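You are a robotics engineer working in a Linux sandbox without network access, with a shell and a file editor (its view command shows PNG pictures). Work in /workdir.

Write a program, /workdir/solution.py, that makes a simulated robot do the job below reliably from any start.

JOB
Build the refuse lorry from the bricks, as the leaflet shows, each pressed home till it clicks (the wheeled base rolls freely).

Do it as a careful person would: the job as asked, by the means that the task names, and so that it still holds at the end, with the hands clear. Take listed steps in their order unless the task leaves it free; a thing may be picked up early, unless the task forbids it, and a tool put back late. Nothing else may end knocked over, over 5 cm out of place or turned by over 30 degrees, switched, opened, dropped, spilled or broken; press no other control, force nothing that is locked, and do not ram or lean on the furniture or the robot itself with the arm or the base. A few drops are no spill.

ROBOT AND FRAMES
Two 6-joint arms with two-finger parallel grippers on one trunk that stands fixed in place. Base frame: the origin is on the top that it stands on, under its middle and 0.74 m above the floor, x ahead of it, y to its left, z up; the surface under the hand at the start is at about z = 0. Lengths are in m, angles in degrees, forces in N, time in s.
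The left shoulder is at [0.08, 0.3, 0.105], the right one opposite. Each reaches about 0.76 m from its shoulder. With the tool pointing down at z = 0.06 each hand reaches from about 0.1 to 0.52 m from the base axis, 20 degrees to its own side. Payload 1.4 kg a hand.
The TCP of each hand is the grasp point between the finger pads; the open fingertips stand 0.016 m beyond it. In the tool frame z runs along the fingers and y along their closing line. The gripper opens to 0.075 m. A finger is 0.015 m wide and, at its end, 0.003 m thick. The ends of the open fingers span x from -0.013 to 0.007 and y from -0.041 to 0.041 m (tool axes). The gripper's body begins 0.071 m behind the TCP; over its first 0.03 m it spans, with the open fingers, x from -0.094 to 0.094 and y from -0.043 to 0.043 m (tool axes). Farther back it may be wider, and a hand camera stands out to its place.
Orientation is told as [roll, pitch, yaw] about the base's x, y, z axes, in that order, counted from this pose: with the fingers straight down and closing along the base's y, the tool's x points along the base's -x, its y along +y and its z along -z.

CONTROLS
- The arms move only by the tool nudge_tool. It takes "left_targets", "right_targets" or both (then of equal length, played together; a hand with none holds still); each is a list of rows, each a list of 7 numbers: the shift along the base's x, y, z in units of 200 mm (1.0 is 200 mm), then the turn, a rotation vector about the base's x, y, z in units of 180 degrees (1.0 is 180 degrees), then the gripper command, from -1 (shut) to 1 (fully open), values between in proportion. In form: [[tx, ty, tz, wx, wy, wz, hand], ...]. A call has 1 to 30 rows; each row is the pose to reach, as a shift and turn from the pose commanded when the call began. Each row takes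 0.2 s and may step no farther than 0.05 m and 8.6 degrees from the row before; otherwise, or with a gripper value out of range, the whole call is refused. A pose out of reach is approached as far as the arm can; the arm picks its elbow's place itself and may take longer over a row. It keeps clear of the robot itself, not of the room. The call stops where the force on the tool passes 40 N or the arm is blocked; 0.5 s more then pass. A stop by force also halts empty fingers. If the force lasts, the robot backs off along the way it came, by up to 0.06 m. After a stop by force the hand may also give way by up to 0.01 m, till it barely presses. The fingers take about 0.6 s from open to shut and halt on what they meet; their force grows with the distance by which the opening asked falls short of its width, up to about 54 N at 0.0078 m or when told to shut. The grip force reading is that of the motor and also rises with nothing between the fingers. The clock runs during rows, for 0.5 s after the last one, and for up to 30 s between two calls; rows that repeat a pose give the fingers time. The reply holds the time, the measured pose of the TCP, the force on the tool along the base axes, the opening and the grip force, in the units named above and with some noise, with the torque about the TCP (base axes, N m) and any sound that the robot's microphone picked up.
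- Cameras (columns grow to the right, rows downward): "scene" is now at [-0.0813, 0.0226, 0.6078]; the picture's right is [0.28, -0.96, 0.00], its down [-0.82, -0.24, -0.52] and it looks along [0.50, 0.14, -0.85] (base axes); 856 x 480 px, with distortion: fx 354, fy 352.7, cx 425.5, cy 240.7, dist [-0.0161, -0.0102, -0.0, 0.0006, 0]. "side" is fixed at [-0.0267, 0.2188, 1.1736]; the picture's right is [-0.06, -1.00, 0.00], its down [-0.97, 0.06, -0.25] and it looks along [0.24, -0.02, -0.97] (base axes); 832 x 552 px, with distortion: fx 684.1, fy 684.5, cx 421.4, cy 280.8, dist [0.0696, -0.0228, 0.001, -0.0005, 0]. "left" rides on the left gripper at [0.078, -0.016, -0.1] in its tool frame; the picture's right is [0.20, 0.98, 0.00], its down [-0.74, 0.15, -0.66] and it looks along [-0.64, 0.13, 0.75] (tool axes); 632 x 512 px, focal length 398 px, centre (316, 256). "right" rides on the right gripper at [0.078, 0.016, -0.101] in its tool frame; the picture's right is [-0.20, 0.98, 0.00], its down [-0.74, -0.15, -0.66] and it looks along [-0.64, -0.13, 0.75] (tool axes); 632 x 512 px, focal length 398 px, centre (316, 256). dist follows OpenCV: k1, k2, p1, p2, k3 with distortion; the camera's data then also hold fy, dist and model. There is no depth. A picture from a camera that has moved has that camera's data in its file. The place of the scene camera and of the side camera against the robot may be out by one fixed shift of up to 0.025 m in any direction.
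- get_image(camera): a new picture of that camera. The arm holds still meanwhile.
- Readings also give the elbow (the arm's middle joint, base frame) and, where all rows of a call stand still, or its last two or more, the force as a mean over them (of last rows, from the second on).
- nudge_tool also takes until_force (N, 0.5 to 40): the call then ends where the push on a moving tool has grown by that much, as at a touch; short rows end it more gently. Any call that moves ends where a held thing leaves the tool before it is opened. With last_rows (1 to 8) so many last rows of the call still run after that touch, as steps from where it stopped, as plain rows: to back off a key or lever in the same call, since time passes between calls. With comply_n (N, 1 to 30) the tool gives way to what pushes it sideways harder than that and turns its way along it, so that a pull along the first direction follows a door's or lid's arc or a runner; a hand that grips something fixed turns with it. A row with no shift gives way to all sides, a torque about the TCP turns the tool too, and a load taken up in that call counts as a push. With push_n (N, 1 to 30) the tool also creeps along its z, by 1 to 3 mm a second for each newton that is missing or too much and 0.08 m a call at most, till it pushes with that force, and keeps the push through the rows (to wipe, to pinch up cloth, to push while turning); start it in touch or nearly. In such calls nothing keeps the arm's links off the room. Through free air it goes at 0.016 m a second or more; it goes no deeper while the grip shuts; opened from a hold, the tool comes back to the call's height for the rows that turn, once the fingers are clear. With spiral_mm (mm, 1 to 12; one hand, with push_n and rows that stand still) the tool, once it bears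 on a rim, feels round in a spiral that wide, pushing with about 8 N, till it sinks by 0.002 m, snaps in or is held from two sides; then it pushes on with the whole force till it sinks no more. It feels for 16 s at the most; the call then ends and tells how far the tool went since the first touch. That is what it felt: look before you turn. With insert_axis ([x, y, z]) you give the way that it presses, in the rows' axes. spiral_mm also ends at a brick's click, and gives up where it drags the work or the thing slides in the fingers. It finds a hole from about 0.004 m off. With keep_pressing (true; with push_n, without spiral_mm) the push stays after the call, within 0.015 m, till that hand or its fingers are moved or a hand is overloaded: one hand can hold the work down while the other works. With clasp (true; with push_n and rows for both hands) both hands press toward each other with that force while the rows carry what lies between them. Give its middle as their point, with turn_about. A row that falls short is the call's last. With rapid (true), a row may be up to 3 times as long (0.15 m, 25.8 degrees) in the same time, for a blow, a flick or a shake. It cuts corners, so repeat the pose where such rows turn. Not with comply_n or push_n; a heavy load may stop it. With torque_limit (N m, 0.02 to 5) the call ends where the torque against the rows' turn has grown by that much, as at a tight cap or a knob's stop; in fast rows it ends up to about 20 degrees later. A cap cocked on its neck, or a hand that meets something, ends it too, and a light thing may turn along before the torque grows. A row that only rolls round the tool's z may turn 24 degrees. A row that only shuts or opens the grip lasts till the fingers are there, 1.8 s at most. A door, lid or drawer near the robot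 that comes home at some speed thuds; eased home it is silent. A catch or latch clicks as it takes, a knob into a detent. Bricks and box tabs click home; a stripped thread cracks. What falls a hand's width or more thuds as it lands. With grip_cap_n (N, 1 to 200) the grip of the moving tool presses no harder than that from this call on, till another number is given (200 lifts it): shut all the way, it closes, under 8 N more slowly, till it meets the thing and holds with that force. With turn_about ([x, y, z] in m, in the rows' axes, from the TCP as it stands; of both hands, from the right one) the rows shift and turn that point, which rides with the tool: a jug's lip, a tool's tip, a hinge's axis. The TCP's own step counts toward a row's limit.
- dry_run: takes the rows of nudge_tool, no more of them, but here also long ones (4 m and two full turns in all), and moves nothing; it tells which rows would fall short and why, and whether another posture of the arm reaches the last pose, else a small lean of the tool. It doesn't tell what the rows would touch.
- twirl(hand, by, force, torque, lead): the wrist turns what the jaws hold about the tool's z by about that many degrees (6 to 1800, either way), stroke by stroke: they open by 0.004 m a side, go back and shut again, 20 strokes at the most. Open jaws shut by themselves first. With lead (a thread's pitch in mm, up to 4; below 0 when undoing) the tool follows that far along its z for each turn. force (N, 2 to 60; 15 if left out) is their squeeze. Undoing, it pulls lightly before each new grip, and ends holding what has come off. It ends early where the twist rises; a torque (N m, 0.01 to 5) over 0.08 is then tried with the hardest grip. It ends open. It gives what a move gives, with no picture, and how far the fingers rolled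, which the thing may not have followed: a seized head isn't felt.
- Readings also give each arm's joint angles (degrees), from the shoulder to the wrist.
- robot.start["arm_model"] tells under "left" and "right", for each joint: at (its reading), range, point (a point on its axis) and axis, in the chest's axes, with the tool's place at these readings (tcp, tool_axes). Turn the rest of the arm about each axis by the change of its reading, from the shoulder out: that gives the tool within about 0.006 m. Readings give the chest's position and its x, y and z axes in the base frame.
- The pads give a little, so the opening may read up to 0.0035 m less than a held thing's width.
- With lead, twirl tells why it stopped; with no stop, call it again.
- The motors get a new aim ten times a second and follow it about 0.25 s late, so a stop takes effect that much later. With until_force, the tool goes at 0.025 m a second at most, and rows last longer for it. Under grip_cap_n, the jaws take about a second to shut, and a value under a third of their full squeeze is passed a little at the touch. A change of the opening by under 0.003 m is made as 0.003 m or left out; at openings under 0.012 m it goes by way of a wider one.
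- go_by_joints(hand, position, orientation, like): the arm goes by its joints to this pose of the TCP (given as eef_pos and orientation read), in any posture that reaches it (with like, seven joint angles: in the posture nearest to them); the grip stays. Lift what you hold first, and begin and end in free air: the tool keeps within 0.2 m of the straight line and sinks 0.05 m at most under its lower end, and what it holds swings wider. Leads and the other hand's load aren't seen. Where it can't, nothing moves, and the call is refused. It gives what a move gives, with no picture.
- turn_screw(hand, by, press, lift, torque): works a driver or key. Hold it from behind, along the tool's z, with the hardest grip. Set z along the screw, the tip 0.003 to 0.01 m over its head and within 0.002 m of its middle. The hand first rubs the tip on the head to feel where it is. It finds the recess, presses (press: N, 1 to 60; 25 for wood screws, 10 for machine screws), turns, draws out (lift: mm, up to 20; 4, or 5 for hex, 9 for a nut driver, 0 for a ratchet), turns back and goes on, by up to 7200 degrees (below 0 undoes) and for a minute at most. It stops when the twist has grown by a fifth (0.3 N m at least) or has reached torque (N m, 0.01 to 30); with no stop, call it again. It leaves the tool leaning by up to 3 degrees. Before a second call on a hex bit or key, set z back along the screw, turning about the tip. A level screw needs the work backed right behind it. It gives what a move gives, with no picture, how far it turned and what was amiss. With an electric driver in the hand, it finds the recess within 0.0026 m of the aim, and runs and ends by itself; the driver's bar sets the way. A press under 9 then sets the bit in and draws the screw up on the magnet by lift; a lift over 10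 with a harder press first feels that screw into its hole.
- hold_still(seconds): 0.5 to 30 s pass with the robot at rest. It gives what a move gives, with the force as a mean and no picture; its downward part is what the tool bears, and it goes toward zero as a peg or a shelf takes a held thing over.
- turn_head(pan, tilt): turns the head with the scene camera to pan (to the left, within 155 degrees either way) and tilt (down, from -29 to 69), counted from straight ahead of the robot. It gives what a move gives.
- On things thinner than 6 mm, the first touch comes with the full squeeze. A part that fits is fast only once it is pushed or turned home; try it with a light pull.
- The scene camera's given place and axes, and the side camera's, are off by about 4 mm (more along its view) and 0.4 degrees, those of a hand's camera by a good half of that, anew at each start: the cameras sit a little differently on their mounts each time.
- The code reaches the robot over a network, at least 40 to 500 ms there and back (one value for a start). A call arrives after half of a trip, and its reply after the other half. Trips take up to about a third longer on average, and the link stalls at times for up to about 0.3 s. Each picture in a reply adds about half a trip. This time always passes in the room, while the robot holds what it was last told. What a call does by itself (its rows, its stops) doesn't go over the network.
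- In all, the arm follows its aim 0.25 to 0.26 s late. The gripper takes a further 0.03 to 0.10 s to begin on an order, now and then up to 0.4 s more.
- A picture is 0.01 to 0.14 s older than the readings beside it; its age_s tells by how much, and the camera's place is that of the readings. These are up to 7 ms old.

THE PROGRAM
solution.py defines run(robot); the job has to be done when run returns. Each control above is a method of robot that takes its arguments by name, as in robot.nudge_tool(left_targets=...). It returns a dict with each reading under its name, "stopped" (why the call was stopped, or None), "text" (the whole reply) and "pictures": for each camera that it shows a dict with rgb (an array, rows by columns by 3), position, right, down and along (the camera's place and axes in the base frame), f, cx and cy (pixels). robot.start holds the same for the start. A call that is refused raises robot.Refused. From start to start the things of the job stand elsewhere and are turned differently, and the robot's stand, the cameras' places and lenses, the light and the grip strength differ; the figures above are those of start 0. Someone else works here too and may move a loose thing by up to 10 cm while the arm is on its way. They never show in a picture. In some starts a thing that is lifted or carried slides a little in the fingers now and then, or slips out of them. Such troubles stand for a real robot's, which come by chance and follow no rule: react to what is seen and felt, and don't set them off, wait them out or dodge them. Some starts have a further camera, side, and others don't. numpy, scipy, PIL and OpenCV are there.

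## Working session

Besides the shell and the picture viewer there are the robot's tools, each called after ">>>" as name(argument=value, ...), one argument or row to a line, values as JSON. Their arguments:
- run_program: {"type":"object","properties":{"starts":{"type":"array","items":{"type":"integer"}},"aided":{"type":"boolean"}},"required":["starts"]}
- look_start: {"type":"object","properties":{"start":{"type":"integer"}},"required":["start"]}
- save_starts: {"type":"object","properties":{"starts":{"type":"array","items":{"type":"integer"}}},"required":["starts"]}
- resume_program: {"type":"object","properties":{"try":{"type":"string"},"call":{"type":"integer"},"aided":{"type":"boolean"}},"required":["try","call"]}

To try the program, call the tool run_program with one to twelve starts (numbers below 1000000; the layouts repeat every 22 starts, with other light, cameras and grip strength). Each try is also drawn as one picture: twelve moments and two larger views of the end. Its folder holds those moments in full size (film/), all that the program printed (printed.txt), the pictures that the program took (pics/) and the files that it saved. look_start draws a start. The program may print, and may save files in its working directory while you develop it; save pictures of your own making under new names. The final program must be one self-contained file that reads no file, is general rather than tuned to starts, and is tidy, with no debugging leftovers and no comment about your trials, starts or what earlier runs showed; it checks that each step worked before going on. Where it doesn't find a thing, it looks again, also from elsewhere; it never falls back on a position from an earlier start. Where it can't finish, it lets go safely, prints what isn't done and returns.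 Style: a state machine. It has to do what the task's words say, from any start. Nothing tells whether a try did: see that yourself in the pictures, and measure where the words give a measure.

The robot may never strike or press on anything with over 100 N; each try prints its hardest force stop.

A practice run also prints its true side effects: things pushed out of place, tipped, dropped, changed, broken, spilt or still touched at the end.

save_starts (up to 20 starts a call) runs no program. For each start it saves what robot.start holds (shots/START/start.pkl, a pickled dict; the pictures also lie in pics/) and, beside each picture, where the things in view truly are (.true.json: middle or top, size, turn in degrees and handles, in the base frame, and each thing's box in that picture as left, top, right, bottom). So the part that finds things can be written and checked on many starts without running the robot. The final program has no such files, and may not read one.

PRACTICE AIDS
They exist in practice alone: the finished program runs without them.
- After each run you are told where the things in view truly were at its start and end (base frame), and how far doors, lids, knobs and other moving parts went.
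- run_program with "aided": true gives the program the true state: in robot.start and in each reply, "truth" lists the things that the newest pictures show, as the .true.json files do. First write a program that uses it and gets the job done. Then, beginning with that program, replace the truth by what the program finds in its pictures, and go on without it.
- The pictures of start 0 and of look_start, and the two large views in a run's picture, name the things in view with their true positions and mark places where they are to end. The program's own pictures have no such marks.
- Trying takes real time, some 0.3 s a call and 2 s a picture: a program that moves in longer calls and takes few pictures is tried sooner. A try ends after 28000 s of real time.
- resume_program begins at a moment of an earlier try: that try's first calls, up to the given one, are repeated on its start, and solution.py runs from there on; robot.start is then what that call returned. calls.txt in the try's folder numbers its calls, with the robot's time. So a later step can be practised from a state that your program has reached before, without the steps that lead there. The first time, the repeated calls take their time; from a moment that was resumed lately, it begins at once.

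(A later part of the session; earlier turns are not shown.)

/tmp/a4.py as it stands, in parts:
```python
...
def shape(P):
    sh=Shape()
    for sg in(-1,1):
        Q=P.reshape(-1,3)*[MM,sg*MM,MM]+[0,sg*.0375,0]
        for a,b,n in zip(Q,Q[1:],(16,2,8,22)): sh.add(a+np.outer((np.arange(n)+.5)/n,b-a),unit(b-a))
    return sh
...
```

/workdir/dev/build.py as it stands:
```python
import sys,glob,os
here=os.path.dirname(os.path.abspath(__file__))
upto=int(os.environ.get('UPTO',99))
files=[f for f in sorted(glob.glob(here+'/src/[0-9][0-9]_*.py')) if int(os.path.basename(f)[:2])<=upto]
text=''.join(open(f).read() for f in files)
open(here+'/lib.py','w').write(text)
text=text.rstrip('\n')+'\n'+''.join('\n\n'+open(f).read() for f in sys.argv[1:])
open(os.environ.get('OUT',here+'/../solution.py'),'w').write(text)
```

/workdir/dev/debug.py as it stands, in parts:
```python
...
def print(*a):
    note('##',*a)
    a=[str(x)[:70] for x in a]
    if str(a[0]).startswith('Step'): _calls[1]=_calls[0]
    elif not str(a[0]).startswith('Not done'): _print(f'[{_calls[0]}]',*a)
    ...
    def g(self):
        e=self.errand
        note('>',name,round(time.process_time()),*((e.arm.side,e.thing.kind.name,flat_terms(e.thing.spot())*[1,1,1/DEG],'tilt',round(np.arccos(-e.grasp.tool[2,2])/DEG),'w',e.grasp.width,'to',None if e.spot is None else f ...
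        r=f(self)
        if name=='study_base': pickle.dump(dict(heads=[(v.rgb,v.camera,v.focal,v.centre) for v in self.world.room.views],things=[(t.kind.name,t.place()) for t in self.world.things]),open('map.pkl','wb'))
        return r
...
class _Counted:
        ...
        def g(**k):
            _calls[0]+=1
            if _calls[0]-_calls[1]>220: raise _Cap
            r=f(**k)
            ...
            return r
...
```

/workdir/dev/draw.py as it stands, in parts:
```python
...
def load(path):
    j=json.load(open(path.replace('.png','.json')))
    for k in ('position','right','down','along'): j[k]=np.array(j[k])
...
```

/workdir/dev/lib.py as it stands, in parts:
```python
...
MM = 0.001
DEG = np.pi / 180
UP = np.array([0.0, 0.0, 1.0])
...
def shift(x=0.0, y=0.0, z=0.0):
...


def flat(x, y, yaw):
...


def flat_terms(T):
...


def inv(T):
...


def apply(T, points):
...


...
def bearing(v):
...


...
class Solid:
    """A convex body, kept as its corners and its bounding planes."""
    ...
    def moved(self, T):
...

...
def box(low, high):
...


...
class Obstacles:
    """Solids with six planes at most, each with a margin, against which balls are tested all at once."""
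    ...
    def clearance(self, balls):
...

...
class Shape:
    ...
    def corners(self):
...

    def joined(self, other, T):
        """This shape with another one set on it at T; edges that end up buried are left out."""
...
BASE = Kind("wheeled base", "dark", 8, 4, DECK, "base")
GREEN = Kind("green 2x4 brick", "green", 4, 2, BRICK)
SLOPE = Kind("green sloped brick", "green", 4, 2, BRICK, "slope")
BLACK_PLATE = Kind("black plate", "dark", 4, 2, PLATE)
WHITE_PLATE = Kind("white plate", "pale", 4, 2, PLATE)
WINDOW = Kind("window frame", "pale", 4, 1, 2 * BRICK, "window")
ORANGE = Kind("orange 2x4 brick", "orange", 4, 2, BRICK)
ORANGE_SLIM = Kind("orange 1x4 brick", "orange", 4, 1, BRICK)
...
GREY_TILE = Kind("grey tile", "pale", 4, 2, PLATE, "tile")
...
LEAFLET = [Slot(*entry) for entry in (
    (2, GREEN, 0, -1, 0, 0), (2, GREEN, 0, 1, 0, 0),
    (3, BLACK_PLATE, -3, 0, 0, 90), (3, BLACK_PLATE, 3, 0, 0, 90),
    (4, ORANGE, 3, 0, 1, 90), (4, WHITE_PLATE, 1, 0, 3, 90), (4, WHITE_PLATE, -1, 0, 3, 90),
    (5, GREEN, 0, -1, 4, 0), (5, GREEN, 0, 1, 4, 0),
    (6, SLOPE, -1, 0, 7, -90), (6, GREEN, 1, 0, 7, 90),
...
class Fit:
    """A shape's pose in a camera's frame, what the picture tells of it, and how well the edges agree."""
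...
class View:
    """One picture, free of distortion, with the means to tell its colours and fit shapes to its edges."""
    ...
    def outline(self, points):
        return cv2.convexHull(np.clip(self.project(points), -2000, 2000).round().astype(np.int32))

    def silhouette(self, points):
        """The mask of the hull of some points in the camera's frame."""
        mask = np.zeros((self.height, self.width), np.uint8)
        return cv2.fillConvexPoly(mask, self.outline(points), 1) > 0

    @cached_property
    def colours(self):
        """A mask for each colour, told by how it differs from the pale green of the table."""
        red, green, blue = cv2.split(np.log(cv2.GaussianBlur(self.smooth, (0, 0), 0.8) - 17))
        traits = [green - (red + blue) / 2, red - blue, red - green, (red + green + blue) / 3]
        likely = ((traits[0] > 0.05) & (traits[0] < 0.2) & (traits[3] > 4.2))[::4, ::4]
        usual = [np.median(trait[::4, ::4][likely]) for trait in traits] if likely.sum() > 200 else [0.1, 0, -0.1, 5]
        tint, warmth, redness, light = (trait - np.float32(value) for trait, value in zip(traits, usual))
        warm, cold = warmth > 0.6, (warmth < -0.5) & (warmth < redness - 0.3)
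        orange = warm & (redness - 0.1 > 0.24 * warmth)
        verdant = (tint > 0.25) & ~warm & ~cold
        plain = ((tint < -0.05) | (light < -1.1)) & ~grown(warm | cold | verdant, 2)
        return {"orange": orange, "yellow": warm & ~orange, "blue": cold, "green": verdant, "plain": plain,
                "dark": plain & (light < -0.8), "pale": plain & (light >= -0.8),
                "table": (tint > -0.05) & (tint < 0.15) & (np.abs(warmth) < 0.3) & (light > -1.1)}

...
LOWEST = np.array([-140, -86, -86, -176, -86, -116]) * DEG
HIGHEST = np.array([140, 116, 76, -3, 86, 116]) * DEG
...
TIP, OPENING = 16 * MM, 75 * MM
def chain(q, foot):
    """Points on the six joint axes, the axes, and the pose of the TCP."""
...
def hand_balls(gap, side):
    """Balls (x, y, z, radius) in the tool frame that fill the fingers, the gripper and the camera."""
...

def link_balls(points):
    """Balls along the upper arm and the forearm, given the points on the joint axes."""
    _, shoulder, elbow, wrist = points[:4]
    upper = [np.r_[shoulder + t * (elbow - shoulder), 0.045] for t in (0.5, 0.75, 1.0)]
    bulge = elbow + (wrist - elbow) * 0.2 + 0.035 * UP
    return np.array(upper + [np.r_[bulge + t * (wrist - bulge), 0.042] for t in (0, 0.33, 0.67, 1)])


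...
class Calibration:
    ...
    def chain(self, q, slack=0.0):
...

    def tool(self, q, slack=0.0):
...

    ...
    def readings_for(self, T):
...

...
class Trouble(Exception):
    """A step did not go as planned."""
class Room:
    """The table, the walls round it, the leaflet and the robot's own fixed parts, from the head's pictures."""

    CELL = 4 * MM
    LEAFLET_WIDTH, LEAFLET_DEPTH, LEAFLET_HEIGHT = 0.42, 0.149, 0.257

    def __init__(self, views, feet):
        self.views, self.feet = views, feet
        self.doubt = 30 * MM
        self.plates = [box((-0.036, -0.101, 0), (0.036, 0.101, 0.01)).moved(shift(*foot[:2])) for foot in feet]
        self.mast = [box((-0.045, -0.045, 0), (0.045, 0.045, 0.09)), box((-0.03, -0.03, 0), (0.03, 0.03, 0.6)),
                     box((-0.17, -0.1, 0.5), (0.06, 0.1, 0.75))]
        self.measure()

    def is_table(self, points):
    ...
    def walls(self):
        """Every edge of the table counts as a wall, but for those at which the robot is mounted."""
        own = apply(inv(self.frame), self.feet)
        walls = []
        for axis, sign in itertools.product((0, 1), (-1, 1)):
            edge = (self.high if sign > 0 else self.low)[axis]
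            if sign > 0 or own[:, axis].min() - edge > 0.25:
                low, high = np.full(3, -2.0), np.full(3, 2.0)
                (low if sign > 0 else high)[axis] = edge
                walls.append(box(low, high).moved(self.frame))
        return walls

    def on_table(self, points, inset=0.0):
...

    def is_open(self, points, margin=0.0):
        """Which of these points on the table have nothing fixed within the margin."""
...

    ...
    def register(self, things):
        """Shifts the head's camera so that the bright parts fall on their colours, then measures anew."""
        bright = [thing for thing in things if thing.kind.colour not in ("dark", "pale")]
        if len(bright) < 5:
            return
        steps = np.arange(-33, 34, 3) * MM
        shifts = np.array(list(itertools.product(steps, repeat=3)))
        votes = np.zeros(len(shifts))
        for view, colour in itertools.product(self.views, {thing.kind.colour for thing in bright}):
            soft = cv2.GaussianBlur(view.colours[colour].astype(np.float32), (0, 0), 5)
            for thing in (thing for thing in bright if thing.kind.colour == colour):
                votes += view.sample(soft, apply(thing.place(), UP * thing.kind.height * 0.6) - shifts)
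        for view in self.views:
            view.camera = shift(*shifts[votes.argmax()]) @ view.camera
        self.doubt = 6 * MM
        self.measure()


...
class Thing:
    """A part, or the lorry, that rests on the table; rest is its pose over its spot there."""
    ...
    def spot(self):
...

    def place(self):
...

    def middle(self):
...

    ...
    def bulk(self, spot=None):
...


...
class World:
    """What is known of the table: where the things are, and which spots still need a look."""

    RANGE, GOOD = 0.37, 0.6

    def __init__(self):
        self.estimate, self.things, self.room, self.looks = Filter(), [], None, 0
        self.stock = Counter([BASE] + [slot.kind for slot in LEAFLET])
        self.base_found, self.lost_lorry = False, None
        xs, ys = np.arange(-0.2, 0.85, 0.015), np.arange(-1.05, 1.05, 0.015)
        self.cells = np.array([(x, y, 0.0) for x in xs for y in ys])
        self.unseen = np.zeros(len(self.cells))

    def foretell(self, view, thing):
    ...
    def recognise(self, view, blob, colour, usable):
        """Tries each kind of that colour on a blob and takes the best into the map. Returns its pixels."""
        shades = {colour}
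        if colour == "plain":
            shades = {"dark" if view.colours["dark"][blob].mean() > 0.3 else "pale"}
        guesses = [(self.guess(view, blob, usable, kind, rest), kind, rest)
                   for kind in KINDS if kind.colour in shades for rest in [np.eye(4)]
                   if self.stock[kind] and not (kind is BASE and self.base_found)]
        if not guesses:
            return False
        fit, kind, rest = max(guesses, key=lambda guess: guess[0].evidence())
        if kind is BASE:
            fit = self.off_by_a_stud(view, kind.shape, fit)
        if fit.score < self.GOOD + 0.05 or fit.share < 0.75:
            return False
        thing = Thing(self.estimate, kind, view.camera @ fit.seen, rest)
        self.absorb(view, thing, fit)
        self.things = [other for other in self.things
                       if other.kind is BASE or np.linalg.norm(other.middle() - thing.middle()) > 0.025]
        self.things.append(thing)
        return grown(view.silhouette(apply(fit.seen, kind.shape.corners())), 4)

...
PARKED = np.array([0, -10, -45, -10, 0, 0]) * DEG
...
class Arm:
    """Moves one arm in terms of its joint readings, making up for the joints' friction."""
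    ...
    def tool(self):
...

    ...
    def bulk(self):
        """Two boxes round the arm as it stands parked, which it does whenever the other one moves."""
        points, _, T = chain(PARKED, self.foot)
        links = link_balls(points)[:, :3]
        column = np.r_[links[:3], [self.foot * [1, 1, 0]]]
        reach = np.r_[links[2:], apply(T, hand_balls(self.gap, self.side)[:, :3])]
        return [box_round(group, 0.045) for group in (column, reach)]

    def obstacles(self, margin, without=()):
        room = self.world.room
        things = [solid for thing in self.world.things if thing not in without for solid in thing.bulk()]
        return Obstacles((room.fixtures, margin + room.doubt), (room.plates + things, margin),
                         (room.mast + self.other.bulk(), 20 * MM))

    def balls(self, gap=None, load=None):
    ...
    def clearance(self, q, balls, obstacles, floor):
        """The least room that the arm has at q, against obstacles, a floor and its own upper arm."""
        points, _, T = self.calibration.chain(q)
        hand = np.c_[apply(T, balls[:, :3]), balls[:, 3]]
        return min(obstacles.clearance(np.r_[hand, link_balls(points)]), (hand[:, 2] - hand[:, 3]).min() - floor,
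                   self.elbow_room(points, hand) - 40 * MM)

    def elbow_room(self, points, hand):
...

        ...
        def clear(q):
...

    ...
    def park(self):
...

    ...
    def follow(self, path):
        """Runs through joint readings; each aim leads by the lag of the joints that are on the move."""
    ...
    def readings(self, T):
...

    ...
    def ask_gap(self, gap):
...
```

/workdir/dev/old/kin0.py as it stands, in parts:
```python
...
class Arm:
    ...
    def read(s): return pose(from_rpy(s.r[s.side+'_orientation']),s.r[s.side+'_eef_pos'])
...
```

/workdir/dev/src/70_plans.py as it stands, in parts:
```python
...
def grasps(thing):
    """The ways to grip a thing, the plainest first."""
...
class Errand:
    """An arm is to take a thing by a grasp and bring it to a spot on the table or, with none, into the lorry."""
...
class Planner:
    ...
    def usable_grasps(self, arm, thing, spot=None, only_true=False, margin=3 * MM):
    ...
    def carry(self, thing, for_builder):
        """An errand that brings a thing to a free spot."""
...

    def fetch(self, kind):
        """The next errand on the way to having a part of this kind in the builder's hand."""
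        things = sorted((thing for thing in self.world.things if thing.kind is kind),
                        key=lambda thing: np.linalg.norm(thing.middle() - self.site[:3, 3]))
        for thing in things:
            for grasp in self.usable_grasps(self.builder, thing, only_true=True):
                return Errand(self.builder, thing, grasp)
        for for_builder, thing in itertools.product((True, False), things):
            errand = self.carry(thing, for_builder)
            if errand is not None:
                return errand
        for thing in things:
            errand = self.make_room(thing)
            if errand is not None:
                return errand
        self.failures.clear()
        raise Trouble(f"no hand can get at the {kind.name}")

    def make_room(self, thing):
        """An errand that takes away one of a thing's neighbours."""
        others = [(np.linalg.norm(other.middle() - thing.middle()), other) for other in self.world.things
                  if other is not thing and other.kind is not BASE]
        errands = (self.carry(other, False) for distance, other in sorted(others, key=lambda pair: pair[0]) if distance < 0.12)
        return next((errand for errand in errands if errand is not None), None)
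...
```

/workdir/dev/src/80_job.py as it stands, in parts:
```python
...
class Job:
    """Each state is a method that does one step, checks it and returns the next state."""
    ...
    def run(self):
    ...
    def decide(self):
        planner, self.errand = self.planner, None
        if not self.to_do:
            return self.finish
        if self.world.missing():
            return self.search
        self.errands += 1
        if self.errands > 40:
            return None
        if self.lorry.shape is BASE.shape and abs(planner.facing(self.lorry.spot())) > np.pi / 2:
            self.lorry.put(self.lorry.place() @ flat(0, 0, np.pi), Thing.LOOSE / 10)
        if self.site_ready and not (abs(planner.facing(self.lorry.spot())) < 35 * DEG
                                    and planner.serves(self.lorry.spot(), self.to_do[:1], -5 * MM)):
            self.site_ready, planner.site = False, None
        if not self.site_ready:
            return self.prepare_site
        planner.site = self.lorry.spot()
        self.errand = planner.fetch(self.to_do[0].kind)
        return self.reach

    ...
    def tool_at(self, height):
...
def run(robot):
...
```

```bash
cd /workdir
python3 - <<'E'
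import re
def sub(f,a,b,n=1):
    s=open(f).read();assert s.count(a)>=1,(f,a);open(f,'w').write(s.replace(a,b) if n==0 else s.replace(a,b,n))
f='dev/src/40_kinematics.py'
sub(f,'''def link_balls(points):
    """Balls along the upper arm and the forearm, given the points on the joint axes."""
    _, shoulder, elbow, wrist = points[:4]
    upper = [np.r_[shoulder + t * (elbow - shoulder), 0.045] for t in (0.5, 0.75, 1.0)]
    bulge = elbow + (wrist - elbow) * 0.2 + 0.035 * UP
    return np.array(upper + [np.r_[bulge + t * (wrist - bulge), 0.042] for t in (0, 0.33, 0.67, 1)])
''','''def link_balls(points, axes):
    """Balls along the upper arm, the forearm and the wrist's outboard motor, given the joints' axes."""
    _, shoulder, elbow, wrist, knuckle, _ = points
    bulge = elbow + (wrist - elbow) * 0.2 + 0.035 * UP
    centres = [shoulder + t * (elbow - shoulder) for t in (0.5, 0.75, 1.0)]
    centres += [bulge + t * (wrist - bulge) for t in (0, 0.33, 0.67, 1)]
    centres += [(wrist + knuckle) / 2 + 0.04 * axes[4], knuckle + 0.058 * axes[4]]
    return np.c_[centres, [0.045] * 3 + [0.042] * 6]
''')
f='dev/src/44_room.py'
sub(f,'''        """Every edge of the table counts as a wall, but for those at which the robot is mounted."""
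        own = apply(inv(self.frame), self.feet)
        walls = []
''','''        """The edges away from the robot count as walls; behind the left arm stand bins, higher than the table."""
        own = apply(inv(self.frame), self.feet)
        walls = [box((-2, 0, -2), (self.low[0], 2, self.BINS_HEIGHT)).moved(self.frame)]
''')
sub(f,"0.42, 0.149, 0.257\n","0.42, 0.149, 0.257\n    BINS_HEIGHT = 0.22\n")
sub(f,"self.doubt = 6 * MM","self.doubt = 8 * MM")
f='dev/src/30_vision.py'
sub(f,'''"dark": plain & (light < -0.8), "pale": plain & (light >= -0.8),''','''"black": plain & (light < -1.65),''')
sub(f,'''    @cached_property
    def unscreened(self):''','''    def shade(self, mask):
        """Dark or pale. Glare can make a black part's top look white, but never its sides and hollows."""
        return "dark" if self.colours["black"][mask].mean() > 0.03 else "pale"

    @cached_property
    def unscreened(self):''')
f='dev/src/46_world.py'
sub(f,'''        shades = {colour}
        if colour == "plain":
            shades = {"dark" if view.colours["dark"][blob].mean() > 0.3 else "pale"}
''','''        colour = view.shade(blob) if colour == "plain" else colour
''')
sub(f,"if kind.colour in shades for","if kind.colour == colour for")
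sub(f,"        self.base_found, self.lost_lorry = False, None\n","        self.base_found, self.lost_lorry = False, None\n        self.wary = self.WARY\n")
sub(f,"    RANGE, GOOD = 0.37, 0.6\n","    RANGE, GOOD = 0.37, 0.6\n    WARY = 12 * MM\n")
f='dev/src/50_arm.py'
sub(f,'''        points, _, T = chain(PARKED, self.foot)
        links = link_balls(points)[:, :3]''','''        points, axes, T = chain(PARKED, self.foot)
        links = link_balls(points, axes)[:, :3]''')
sub(f,'''        room = self.world.room
        things = [solid for thing in self.world.things if thing not in without for solid in thing.bulk()]
        return Obstacles((room.fixtures, margin + room.doubt), (room.plates + things, margin),
                         (room.mast + self.other.bulk(), 20 * MM))
''','''        room, wary = self.world.room, self.world.wary
        things = [solid for thing in self.world.things if thing not in without for solid in thing.bulk()]
        return Obstacles((room.fixtures, margin + room.doubt + wary), (room.plates + things, margin),
                         (room.mast + self.other.bulk(), 20 * MM + wary))
''')
sub(f,'''        points, _, T = self.calibration.chain(q)
        hand = np.c_[apply(T, balls[:, :3]), balls[:, 3]]
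        return min(obstacles.clearance(np.r_[hand, link_balls(points)]), (hand[:, 2] - hand[:, 3]).min() - floor,
                   self.elbow_room(points, hand) - 40 * MM)
''','''        points, axes, T = self.calibration.chain(q)
        hand = np.c_[apply(T, balls[:, :3]), balls[:, 3]]
        return min(obstacles.clearance(np.r_[hand, link_balls(points, axes)]), (hand[:, 2] - hand[:, 3]).min() - floor,
                   self.elbow_room(points, hand) - 48 * MM - self.world.wary)
''')
E
cat > dev/bench.py <<'E'
"""Kinematic bench: runs the real Job logic with perfect sight on recorded and random layouts."""
import sys,os,time,pickle,json;sys.path.insert(0,os.path.dirname(__file__))
import lib;from lib import *
LOG=[]
lib.note=lambda *a:None;lib.show=lambda T:0;lib.print=lambda *a:LOG.append(' '.join(map(str,a)))
START=pickle.load(open('shots/0/start.pkl','rb'))
NAMES={'dark grey wheeled base':BASE,'green two-by-four brick':GREEN,'black two-by-four building plate':BLACK_PLATE,'orange two-by-four brick':ORANGE,'white two-by-four building plate':WHITE_PLATE,'green two-by-four sloped brick':SLOPE,'orange one-by-four brick':ORANGE_SLIM,'white one-by-four window frame':WINDOW,'grey two-by-four building tile':GREY_TILE}
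def truth(s): return json.load(open(f'shots/{s%22}/pics/000_scene.true.json'))['things']
class Rb:
    start=START
    class Refused(Exception): pass
def make_room(yc,xs,feet):
    class R(Room):
        def measure(s):
            s.frame=np.eye(4);s.low=np.array([-0.105+xs,yc-0.602,0]);s.high=np.array([0.702+xs,yc+0.602,0])
            half=s.LEAFLET_WIDTH/2+.01;side=[(-.01,0),(s.LEAFLET_DEPTH-.01,s.LEAFLET_HEIGHT),(.3,s.LEAFLET_HEIGHT),(.3,0)]
            s.fixtures=s.walls()+[Solid([(x,y,z) for x,z in side for y in(-half,half)]).moved(shift(0.502+xs,yc))];s.doubt=8*MM
    return R([],feet)
def layout(seed):
    rng=np.random.default_rng(seed);T=truth(seed);b=T[0]['centre'];xs=-0.08 if seed%22==18 else 0
    ys=[t['centre'][1] for t in T[1:]];yc=float(np.clip(b[1]-0.01,max(ys)-0.555,min(ys)+0.555))
    room=make_room(yc,xs,[np.array([.06,.3,.105]),np.array([.06,-.3,.105])]);L=[]
    if seed<22: L=[(NAMES[t['name']],flat(*t['centre'][:2],t.get('turn',t.get('turn_deg',t.get('yaw',0)))*DEG)) for t in T]
    else: L=[(BASE,flat(rng.uniform(.29,.41)+xs,yc+rng.normal(0,.03),rng.uniform(0,6.3)))]
    need=Counter([s.kind for s in LEAFLET])-Counter(k for k,_ in L);c=L[0][1][:2,3]
    for k in need.elements():
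        while True:
            a=rng.uniform(0,6.3);p=np.r_[c+rng.uniform(.12,.57)*np.array([np.cos(a),np.sin(a)]),0]
            if p[0]<0.05+xs or np.linalg.norm(p)<.09 or not room.is_open(p[None],.042)[0]: continue
            if min(np.linalg.norm(p-x[:3,3]) for _,x in L)>.078: break
        L.append((k,flat(*p[:2],rng.uniform(0,6.3))))
    return room,L
class V: load=Fit(np.eye(4),score=1)
def b_send(s,aims,may_stop=False): s.calls+=1+len(aims)//30
def b_follow(s,path):
    balls=hand_balls(s.gap,s.side);room=s.world.room;ob=Obstacles((room.fixtures,0),(room.mast+s.other.bulk(),0))
    for q in path[::2]+path[-1:]:
        c=ob.clearance(np.r_[np.c_[apply(s.calibration.tool(q),balls[:,:3]),balls[:,3]],link_balls(*s.calibration.chain(q)[:2])])
        s.world.least=min(s.world.least,c)
    s.q=s.aim=path[-1];s.calls+=1+len(path)//30
def b_permits(s,path):
    b=hand_balls(OPENING,s.side)
    for q in path:
        pts,_,T=chain(q,s.foot);h=np.c_[apply(T,b[:,:3]),b[:,3]]
        if s.elbow_room(pts,h)<46*MM or (np.linalg.norm(h[:,:2],axis=1)-h[:,3]).min()<40*MM: return False
    return True
def b_gap(s,gap):
    s.ask_gap(gap);s.calls+=1;e=s.job.errand
    s.gap=gap if gap or e.grasp is None else e.grasp.width-1.5*MM
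def b_look(s,background=None): s.calls+=1;return V
Arm.send,Arm.follow,Arm.permits,Arm.set_gap,Arm.look=b_send,b_follow,b_permits,b_gap,b_look
Arm.ask_gap=lambda s,g:setattr(s,'gap',g);Arm.settle=lambda s:None;Arm.flick=lambda s,c:None
World.survey=lambda s,v:None;Room.register=lambda s,t:None
class J(Job):
    def view_room(s): return s.study_base
    def search(s): return s.decide
    def confirm(s,arm,thing): arm.calls+=1;return 0.0
    def sight_both(s,*a,**k): return inv(s.lorry.place())@s.errand.arm.tool()@s.errand.arm.load.seat
    def grip(s):
        e=s.errand;e.arm.q=e.arm.readings(e.thing.spot()@e.grasp.tool);s.moves.append((e.arm.side[0],e.thing.kind.name,e.spot is None,s.world.wary>0));return Job.grip(s)
    def align(s):
        s.errand.arm.follow([s.errand.arm.readings(s.tool_at(0))]);s.errand.arm.calls+=12;return s.release
    def inspect(s):
        slot=s.to_do[0];s.lorry.shape=s.lorry.shape.joined(slot.kind.shape,slot.pose);s.world.stock[slot.kind]-=1;s.to_do.pop(0);s.setbacks=s.errands=s.presses=0;return s.decide
    def finish(s):
        for a in s.arms: a.park()
def setup(seed):
    room,L=layout(seed);j=J(Rb);w=j.world;w.room=room;w.least=1;j.moves=[];w.looks=seed
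    w.estimate.mean[:]=0
    for a in j.arms: a.q=a.aim=PARKED.copy();a.calls=0;a.job=j
    w.things=[Thing(w.estimate,k,T) for k,T in L]
    return j
def one(seed,prepare=None):
    LOG.clear();t=time.time();j=setup(seed)
    if prepare: prepare(j)
    j.run();msgs=Counter(l for l in LOG if not l.startswith('Not done'))
    where=[(flat_terms(x.spot())*[1,1,1/DEG]).round(2).tolist() for x in j.world.things if j.to_do and x.kind is j.to_do[0].kind]
    return seed,len(j.to_do),len(j.moves),sum(not m[3] for m in j.moves),sum(a.calls for a in j.arms),round(j.world.least/MM),round(time.time()-t),dict(msgs),where,None if j.planner.site is None else flat_terms(j.planner.site).round(2).tolist()
if __name__=='__main__':
    from multiprocessing import Pool
    a,b=int(sys.argv[1]),int(sys.argv[2]);R=[]
    for r in Pool(2).imap(one,range(a,b)):
        R.append(r)
        if r[1] or r[7] or len(sys.argv)>3: print(*r,flush=True)
    print('failed',sum(r[1]>0 for r in R),'of',len(R),'moves',np.mean([r[2] for r in R]).round(1),'tight',sum(r[3] for r in R),'calls',np.mean([r[4] for r in R]).round(),'least',min(r[5] for r in R),'time',np.mean([r[6] for r in R]).round())
E
python3 -c "
import json;print(json.load(open('shots/0/pics/000_scene.true.json'))['things'][0])"; OUT=/tmp/x.py python3 dev/build.py; export OMP_NUM_THREADS=1; timeout 550 python3 dev/bench.py 0 22 2>&1 | cut -c1-330
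```

```text
{'name': 'dark grey wheeled base', 'centre': [0.351, 0.19, 0.018], 'size': [0.128, 0.09, 0.036], 'yaw': 114.0, 'tilt': 0, 'foot_top_z': [0.0, 0.036], 'box': [380, 182, 444, 215]}
0 12 14 0 299 33 6 {'decide: no hand can get at the green 2x4 brick': 12} [[0.46, 0.74, 119.0], [0.48, 0.38, 104.0]] [0.35, 0.21, -1.88]
1 14 13 0 262 26 3 {'decide: no hand can get at the white plate': 12} [[0.66, 0.66, 67.0]] [0.35, 0.21, -1.88]
2 10 15 0 332 25 7 {'decide: no hand can get at the green 2x4 brick': 12} [[0.06, -0.09, -72.0]] [0.38, 0.3, -1.57]
3 7 18 0 409 33 3 {'decide: no hand can get at the window frame': 12} [[0.54, 0.47, -94.0]] [0.35, 0.21, -1.88]
4 12 14 0 298 27 9 {'decide: no hand can get at the green 2x4 brick': 12} [[0.08, 0.04, -75.0], [0.59, 0.56, -44.0]] [0.36, 0.27, -1.47]
5 14 9 0 204 30 4 {'decide: no hand can get at the white plate': 12} [[0.49, 0.37, 102.0]] [0.37, 0.23, -1.78]
7 17 6 0 129 25 4 {'decide: no hand can get at the black plate': 12} [[0.58, -0.08, -78.0]] [0.35, 0.21, -1.88]
9 6 23 0 494 30 5 {'decide: no hand can get at the grey tile': 12} [[0.45, 0.34, -138.0]] [0.35, 0.21, -1.88]
10 3 26 0 577 24 4 {'decide: no hand can get at the blue 2x2 brick': 12} [[0.64, -0.2, 94.57]] [0.34, 0.1, -2.2]
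11 12 14 0 303 22 8 {'decide: no hand can get at the green 2x4 brick': 12} [[0.48, 0.25, -133.0], [0.58, 0.61, -83.0]] [0.26, 0.52, -0.73]
14 10 17 0 365 25 3 {'decide: no hand can get at the green 2x4 brick': 12} [[0.6, 0.55, 131.0]] [0.38, 0.27, -1.68]
16 14 10 0 220 24 5 {'decide: no hand can get at the white plate': 12} [[0.47, 0.29, -158.0]] [0.33, 0.24, -1.78]
17 13 12 0 257 34 17 {'decide: no hand can get at the green 2x4 brick': 12} [[0.48, 0.25, 130.0], [0.49, 0.17, 166.0], [0.53, 0.49, -97.0]] [0.35, 0.21, -1.68]
18 10 21 0 427 23 8 {'decide: no hand can get at the green 2x4 brick': 12} [[-0.02, -0.12, 139.0]] [0.29, 0.14, -2.2]
19 6 27 0 559 27 8 {'decide: no hand can get at the grey tile': 12} [[0.07, 0.11, 62.0]] [0.32, -0.15, -1.05]
20 14 9 0 205 35 5 {'decide: no hand can get at the white plate': 12} [[0.49, 0.44, -85.0]] [0.38, 0.33, -1.47]
21 17 5 0 113 24 5 {'decide: no hand can get at the black plate': 12} [[0.51, 0.19, -85.0]] [0.38, 0.19, -1.88]
failed 17 of 22 moves 18.6 tight 0 calls 404.0 least 22 time 5.0
```

```bash
cd /workdir && cat > dev/exp_rooms.py <<'E'
import sys;sys.path.insert(0,'dev')
from replay import *
import bench
np.set_printoptions(precision=3,suppress=True,linewidth=200)
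out={}
for s in range(22):
    S=pickle.load(open(f'shots/{s}/start.pkl','rb'));w=World()
    views=[View(S['pictures'][c]) for c in('scene',)]
    try:
        room=Room(views,[np.array([.06,.3,.105]),np.array([.06,-.3,.105])])
        room.register([Thing(w.estimate,bench.NAMES[t['name']],flat(*t['centre'][:2],t['yaw']*DEG)) for t in truth(s)])
    except Trouble as e: print(s,e);continue
    c=room.fixtures[-1].corners;mid=(c[0]+c[1])/2;yaw=bearing(c[1]-c[0])/DEG-90
    print(s,room.low[:2],room.high[:2],round(flat_terms(room.frame)[2]/DEG,1),'leaflet',mid[:2],round(yaw),'base',truth(s)[0]['centre'][:2])
    out[s]=(room.low,room.high,mid,yaw)
pickle.dump(out,open('dev/rooms.pkl','wb'))
E
python3 dev/exp_rooms.py
```

```text
0 [-0.065 -0.35 ] [0.742 0.829] -0.5 leaflet [0.54  0.232] 0 base [0.351, 0.19]
1 [-0.063 -0.334] [0.727 0.825] 0.3 leaflet [0.506 0.276] 4 base [0.312, 0.204]
2 [-0.068 -0.34 ] [0.728 0.832] 0.0 leaflet [0.504 0.213] 1 base [0.397, 0.287]
3 [-0.088 -0.398] [0.694 0.79 ] 0.8 leaflet [0.5  0.18] 0 base [0.338, 0.219]
4 [-0.055 -0.362] [0.739 0.82 ] 1.9 leaflet [0.532 0.188] 0 base [0.406, 0.267]
5 [-0.056 -0.336] [0.728 0.822] 0.0 leaflet [0.528 0.252] 0 base [0.412, 0.237]
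6 [-0.096 -0.384] [0.696 0.792] 0.0 leaflet [0.492 0.196] 0 base [0.322, 0.168]
7 [-0.059 -0.33 ] [0.75  0.857] -0.5 leaflet [0.545 0.263] -1 base [0.331, 0.231]
8 [-0.093 -0.388] [0.685 0.791] 0.8 leaflet [0.471 0.156] -1 base [0.312, 0.183]
9 [-0.067 -0.349] [0.726 0.823] 0.6 leaflet [0.514 0.234] 5 base [0.329, 0.262]
10 [-0.092 -0.484] [0.696 0.688] 0.0 leaflet [0.472 0.096] -2 base [0.37, 0.083]
11 [-0.044 -0.336] [0.755 0.851] 0.5 leaflet [0.552 0.252] 0 base [0.356, 0.227]
12 [-0.022 -0.674] [0.691 0.511] -0.3 leaflet [ 0.469 -0.144] 2 base [0.314, -0.135]
13 [-0.071 -0.336] [0.732 0.836] 0.0 leaflet [0.532 0.196] 0 base [0.326, 0.237]
14 [-0.064 -0.34 ] [0.736 0.848] 0.0 leaflet [0.536 0.248] 0 base [0.371, 0.271]
15 [-0.079 -0.695] [0.703 0.489] -1.4 leaflet [ 0.488 -0.1  ] 0 base [0.294, -0.088]
16 [-0.064 -0.334] [0.743 0.845] 0.4 leaflet [0.536 0.264] 0 base [0.338, 0.242]
17 [-0.07 -0.34] [0.72  0.832] 0.0 leaflet [0.524 0.172] 0 base [0.375, 0.217]
18 [-0.093 -0.489] [0.682 0.688] 1.2 leaflet [0.477 0.069] 3 base [0.258, 0.106]
19 [-0.108 -0.676] [0.668 0.488] 0.0 leaflet [ 0.466 -0.132] -1 base [0.32, -0.024]
20 [-0.051 -0.347] [0.746 0.819] 0.9 leaflet [0.535 0.183] -1 base [0.397, 0.307]
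21 [-0.069 -0.339] [0.718 0.824] 0.8 leaflet [0.52 0.24] 0 base [0.412, 0.217]
```

```bash
cd /workdir && cat > dev/ed.py <<'E'
def sub(f,a,b):
    f='dev/src/'+f if '/' not in f else f
    s=open(f).read();assert s.count(a)==1,(f,a,s.count(a));open(f,'w').write(s.replace(a,b))
def between_(f,a,b,new):
    """replace from the start of a up to (not including) b"""
    f='dev/src/'+f if '/' not in f else f
    s=open(f).read();assert s.count(a)==1,(f,a,s.count(a));i=s.index(a);j=s.index(b,i+1) if b else len(s);open(f,'w').write(s[:i]+new+s[j:])
E
python3 - <<'E'
import sys;sys.path.insert(0,'dev')
from ed import *
between_('dev/bench.py','def make_room(yc','class V:','''ROOMS=pickle.load(open('dev/rooms.pkl','rb'))
def make_room(n,feet):
    low,high,mid,yaw=ROOMS[n];xc=high[0]-0.395;yc=(low[1]+high[1])/2
    class R(Room):
        def measure(s):
            s.frame=np.eye(4);s.low=np.array([xc-.402,yc-0.602,0]);s.high=np.array([xc+.402,yc+0.602,0])
            half=s.LEAFLET_WIDTH/2+.01;side=[(-.01,0),(s.LEAFLET_DEPTH-.01,s.LEAFLET_HEIGHT),(.3,s.LEAFLET_HEIGHT),(.3,0)]
            s.fixtures=s.walls()+[Solid([(x,y,z) for x,z in side for y in(-half,half)]).moved(shift(mid[0]+.015,mid[1]))];s.doubt=8*MM
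    return R([],feet),xc,yc
def layout(seed):
    rng=np.random.default_rng(seed);room,xc,yc=make_room(seed%22,[np.array([.06,.3,.105]),np.array([.06,-.3,.105])])
    if seed<22: L=[(NAMES[t['name']],flat(*t['centre'][:2],t['yaw']*DEG)) for t in truth(seed)]
    else: L=[(BASE,flat(xc+rng.uniform(-.03,.08),yc+rng.uniform(-.06,.07),rng.uniform(0,6.3)))]
    need=Counter([s.kind for s in LEAFLET])-Counter(k for k,_ in L);c=L[0][1][:2,3]
    for k in need.elements():
        while True:
            a=rng.uniform(0,6.3);p=np.r_[c+rng.triangular(.1,.3,.58)*np.array([np.cos(a),np.sin(a)]),0];T=flat(*p[:2],rng.uniform(0,6.3))
            if p[0]<xc-.3 or np.linalg.norm(p)<.09 or not room.on_table(p,.055) or not room.is_open(p[None],.025)[0] or not room.is_open(apply(T,k.shape.corners()),.004).all(): continue
            if min(np.linalg.norm(p[:2]-f[:2]) for f in room.feet)<.09 or np.linalg.norm(p[:2]-c)<.12: continue
            if min(np.linalg.norm(p-x[:3,3]) for _,x in L)>.078: break
        L.append((k,T))
    return room,L
''')
between_('70_plans.py','    def fetch(self, kind):','    def make_room','''    def fetch(self, kind):
        """The next errand on the way to having a part of this kind in the builder's hand."""
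        things = sorted((thing for thing in self.world.things if thing.kind is kind),
                        key=lambda thing: np.linalg.norm(thing.middle() - self.site[:3, 3]))
        for ways in ((self.pick, self.ferry), (self.put_aside,), (self.make_room,)):
            for wary, way, thing in itertools.product((World.WARY, 0.0), ways, things):
                self.world.wary = wary
                errand = way(thing)
                if errand is not None:
                    return errand
        self.failures.clear()
        raise Trouble(f"no hand can get at the {kind.name}")

    def pick(self, thing):
        return next((Errand(self.builder, thing, grasp) for grasp in self.usable_grasps(self.builder, thing, None, True)), None)

    def ferry(self, thing):
        return self.carry(thing, True)

    def put_aside(self, thing):
        return self.carry(thing, False)

''')
sub('80_job.py','''        planner, self.errand = self.planner, None
''','''        planner, self.errand, self.world.wary = self.planner, None, World.WARY
''')
E
OUT=/tmp/x.py python3 dev/build.py; export OMP_NUM_THREADS=1; timeout 570 python3 dev/bench.py 0 44 2>&1 | cut -c1-330
```

```text
0 0 33 0 705 24 3 {'reach: the left arm has no free way (green 2x4 brick)': 1} [] [0.36, 0.2, -1.88]
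1 14 11 1 232 18 4 {'decide: no hand can get at the white plate': 12} [[0.66, 0.66, 67.0]] [0.35, 0.21, -1.88]
2 10 15 0 332 30 13 {'decide: no hand can get at the green 2x4 brick': 12} [[0.06, -0.09, -72.0]] [0.38, 0.3, -1.57]
10 5 24 0 524 27 13 {'decide: no hand can get at the orange plate': 12} [[0.02, -0.1, -61.45]] [0.34, 0.1, -2.2]
11 10 17 0 363 25 7 {'decide: no hand can get at the green 2x4 brick': 12} [[0.58, 0.61, -83.0]] [0.35, 0.24, -1.78]
13 5 23 0 504 24 7 {'decide: no hand can get at the orange plate': 12} [[0.62, -0.09, -67.25]] [0.36, 0.27, -1.68]
14 10 17 0 362 26 5 {'decide: no hand can get at the green 2x4 brick': 12} [[0.6, 0.55, 131.0]] [0.38, 0.27, -1.68]
18 0 36 3 760 11 4 {'put_down: the right arm has no free way': 2} [] [0.3, 0.12, -2.2]
19 0 37 1 785 21 5 {'reach: the left arm has no free way (grey tile)': 3, 'reach: the right arm has no free way (yellow tile)': 3} [] [0.32, -0.15, -1.05]
21 14 10 1 219 10 4 {'decide: no hand can get at the white plate': 12} [[0.63, 0.63, 164.0]] [0.22, 0.58, -0.52]
23 17 7 1 145 15 6 {'decide: no hand can get at the black plate': 12} [[0.55, 0.54, -90.95]] [0.38, 0.27, -1.68]
24 3 27 0 585 24 7 {'decide: no hand can get at the blue 2x2 brick': 12} [[0.67, -0.04, 161.41]] [0.35, 0.24, -1.78]
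27 14 9 0 202 54 12 {'decide: no hand can get at the white plate': 12} [[0.05, 0.1, -98.81]] [0.38, 0.3, -1.57]
28 7 22 1 470 24 9 {'decide: no hand can get at the window frame': 12} [[0.06, -0.08, 107.38]] [0.36, 0.3, -1.57]
29 3 26 0 567 23 5 {'decide: no hand can get at the blue 2x2 brick': 12} [[0.65, 0.54, 119.35]] [0.36, 0.27, -1.68]
30 3 29 2 612 10 6 {'decide: no hand can get at the blue 2x2 brick': 12} [[0.61, 0.45, -162.59]] [0.33, 0.21, -1.88]
31 6 23 0 498 25 4 {'decide: no hand can get at the grey tile': 12} [[0.67, 0.56, -50.83]] [0.36, 0.2, -1.88]
32 16 8 0 171 34 4 {'decide: no hand can get at the orange 2x4 brick': 12} [[0.62, 0.4, -65.66]] [0.3, 0.12, -2.2]
33 16 7 0 156 42 3 {'decide: no hand can get at the orange 2x4 brick': 12} [[0.56, 0.76, -165.66]] [0.38, 0.27, -1.68]
37 0 35 1 749 23 4 {'reach: the right arm has no free way (yellow tile)': 2} [] [0.27, -0.06, -0.52]
39 2 27 0 591 23 5 {'decide: no hand can get at the yellow tile': 12} [[0.63, 0.43, -122.2]] [0.36, 0.27, -1.68]
41 7 23 1 490 22 3 {'put_down: the left arm has no free way': 12} [] [0.32, -0.11, -0.94]
42 14 11 0 233 37 4 {'decide: no hand can get at the white plate': 12} [[0.62, 0.46, 81.91]] [0.37, 0.23, -1.78]
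failed 19 of 44 moves 26.2 tight 24 calls 566.0 least 10 time 4.0
```

```bash
cd /workdir && cat > dev/why.py <<'E'
import sys;sys.path.insert(0,'dev')
from bench import *
np.set_printoptions(precision=0,suppress=True,linewidth=200)
def why(a,T,gap,thing):
    q=a.calibration.readings_for(T)
    if q is None: return 'far'
    bad=np.where((q<LOWEST+2*DEG)|(q>HIGHEST-2*DEG))[0]
    if len(bad): return f'j{bad[0]}'
    pts,ax,T=a.calibration.chain(q);b=a.balls(gap);h=np.c_[apply(T,b[:,:3]),b[:,3]];r=a.world.room;l=link_balls(pts,ax)
    c={'floor':(h[:,2]-h[:,3]).min()+1*MM,'self':a.elbow_room(pts,h)-48*MM}
    for n,s,m in (('walls',r.fixtures[:-1],11*MM),('leaf',r.fixtures[-1:],11*MM),('mast',r.mast,20*MM),('other',a.other.bulk(),20*MM),('plate',r.plates,3*MM),('things',[s for t in a.world.things if t is not thing for s in t.bulk()],3*MM)):
        c[n]=Obstacles((s,m)).clearance(h);c[n+'L']=Obstacles((s,m)).clearance(l)
    k=min(c,key=c.get);return 'ok' if c[k]>0 else f'{k}{c[k]/MM:.0f}'
for seed in map(int,sys.argv[1:]):
    j=setup(seed);j.run();j.world.wary=0
    for t in j.world.things:
        if t.kind is not j.to_do[0].kind: continue
        print(seed,t.kind.name,flat_terms(t.spot())*[1000,1000,1/DEG])
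        for a in j.arms:
            R=[(why(a,t.spot()@g.tool,g.opening,t),g) for g in grasps(t)]
            print('  ',a.side,len(list(j.planner.usable_grasps(a,t))),Counter(r.rstrip('-0123456789') if r[0]!='j' else r for r,g in R),'best',sorted([r for r,g in R if '-' in r],key=lambda r:int(r.split('-')[1]))[:4])
E
python3 dev/why.py 23 11 14 13 21 33 2 27 42
```

```text
23 black plate [549. 540. -91.]
   left 0 Counter({'far': 96, 'leaf': 33, 'j5': 20, 'leafL': 6, 'j3': 1}) best ['leaf-12', 'leaf-15', 'leaf-16', 'leaf-16']
   right 0 Counter({'far': 156}) best []
11 green 2x4 brick [585. 614. -83.]
   left 0 Counter({'far': 136, 'j5': 14, 'things': 6}) best ['things-4', 'things-4', 'things-4', 'things-4']
   right 0 Counter({'far': 156}) best []
14 green 2x4 brick [605. 546. 131.]
   left 0 Counter({'far': 132, 'j5': 15, 'leaf': 9}) best ['leaf-1', 'leaf-7', 'leaf-7', 'leaf-12']
   right 0 Counter({'far': 156}) best []
13 orange plate [622. -90. -67.]
   left 0 Counter({'far': 150, 'j5': 6}) best []
   right 0 Counter({'far': 131, 'j5': 16, 'leaf': 9}) best ['leaf-0', 'leaf-3', 'leaf-6', 'leaf-6']
21 white plate [627. 633. 164.]
   left 0 Counter({'far': 146, 'j5': 10}) best []
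   right 0 Counter({'far': 156}) best []
33 orange 2x4 brick [ 563.  764. -166.]
   left 0 Counter({'far': 150, 'j5': 6}) best []
   right 0 Counter({'far': 156}) best []
2 green 2x4 brick [ 57. -93. -72.]
   left 0 Counter({'mast': 58, 'j5': 32, 'mastL': 25, 'j3': 24, 'far': 17}) best ['mast-14', 'mast-14', 'mast-14', 'mast-14']
   right 0 Counter({'mast': 56, 'mastL': 38, 'j5': 36, 'j2': 12, 'j3': 10, 'self': 3, 'ok': 1}) best ['mast-3', 'mast-4', 'mast-14', 'mast-14']
27 white plate [ 53. 100. -99.]
   left 0 Counter({'mast': 43, 'j5': 33, 'mastL': 28, 'wallsL': 15, 'j2': 13, 'j3': 10, 'walls': 5, 'self': 5, 'j1': 3, 'floor': 1}) best ['self-8', 'mast-8', 'mast-8', 'mast-9']
   right 0 Counter({'mast': 53, 'mastL': 30, 'j5': 30, 'far': 18, 'j3': 16, 'wallsL': 7, 'otherL': 1, 'floor': 1}) best ['mast-8', 'mast-8', 'mast-9', 'mast-9']
42 white plate [621. 463.  82.]
   left 0 Counter({'far': 127, 'j5': 17, 'leaf': 9, 'leafL': 3}) best ['leaf-13', 'leaf-14', 'leaf-15', 'leaf-16']
   right 0 Counter({'far': 156}) best []
```

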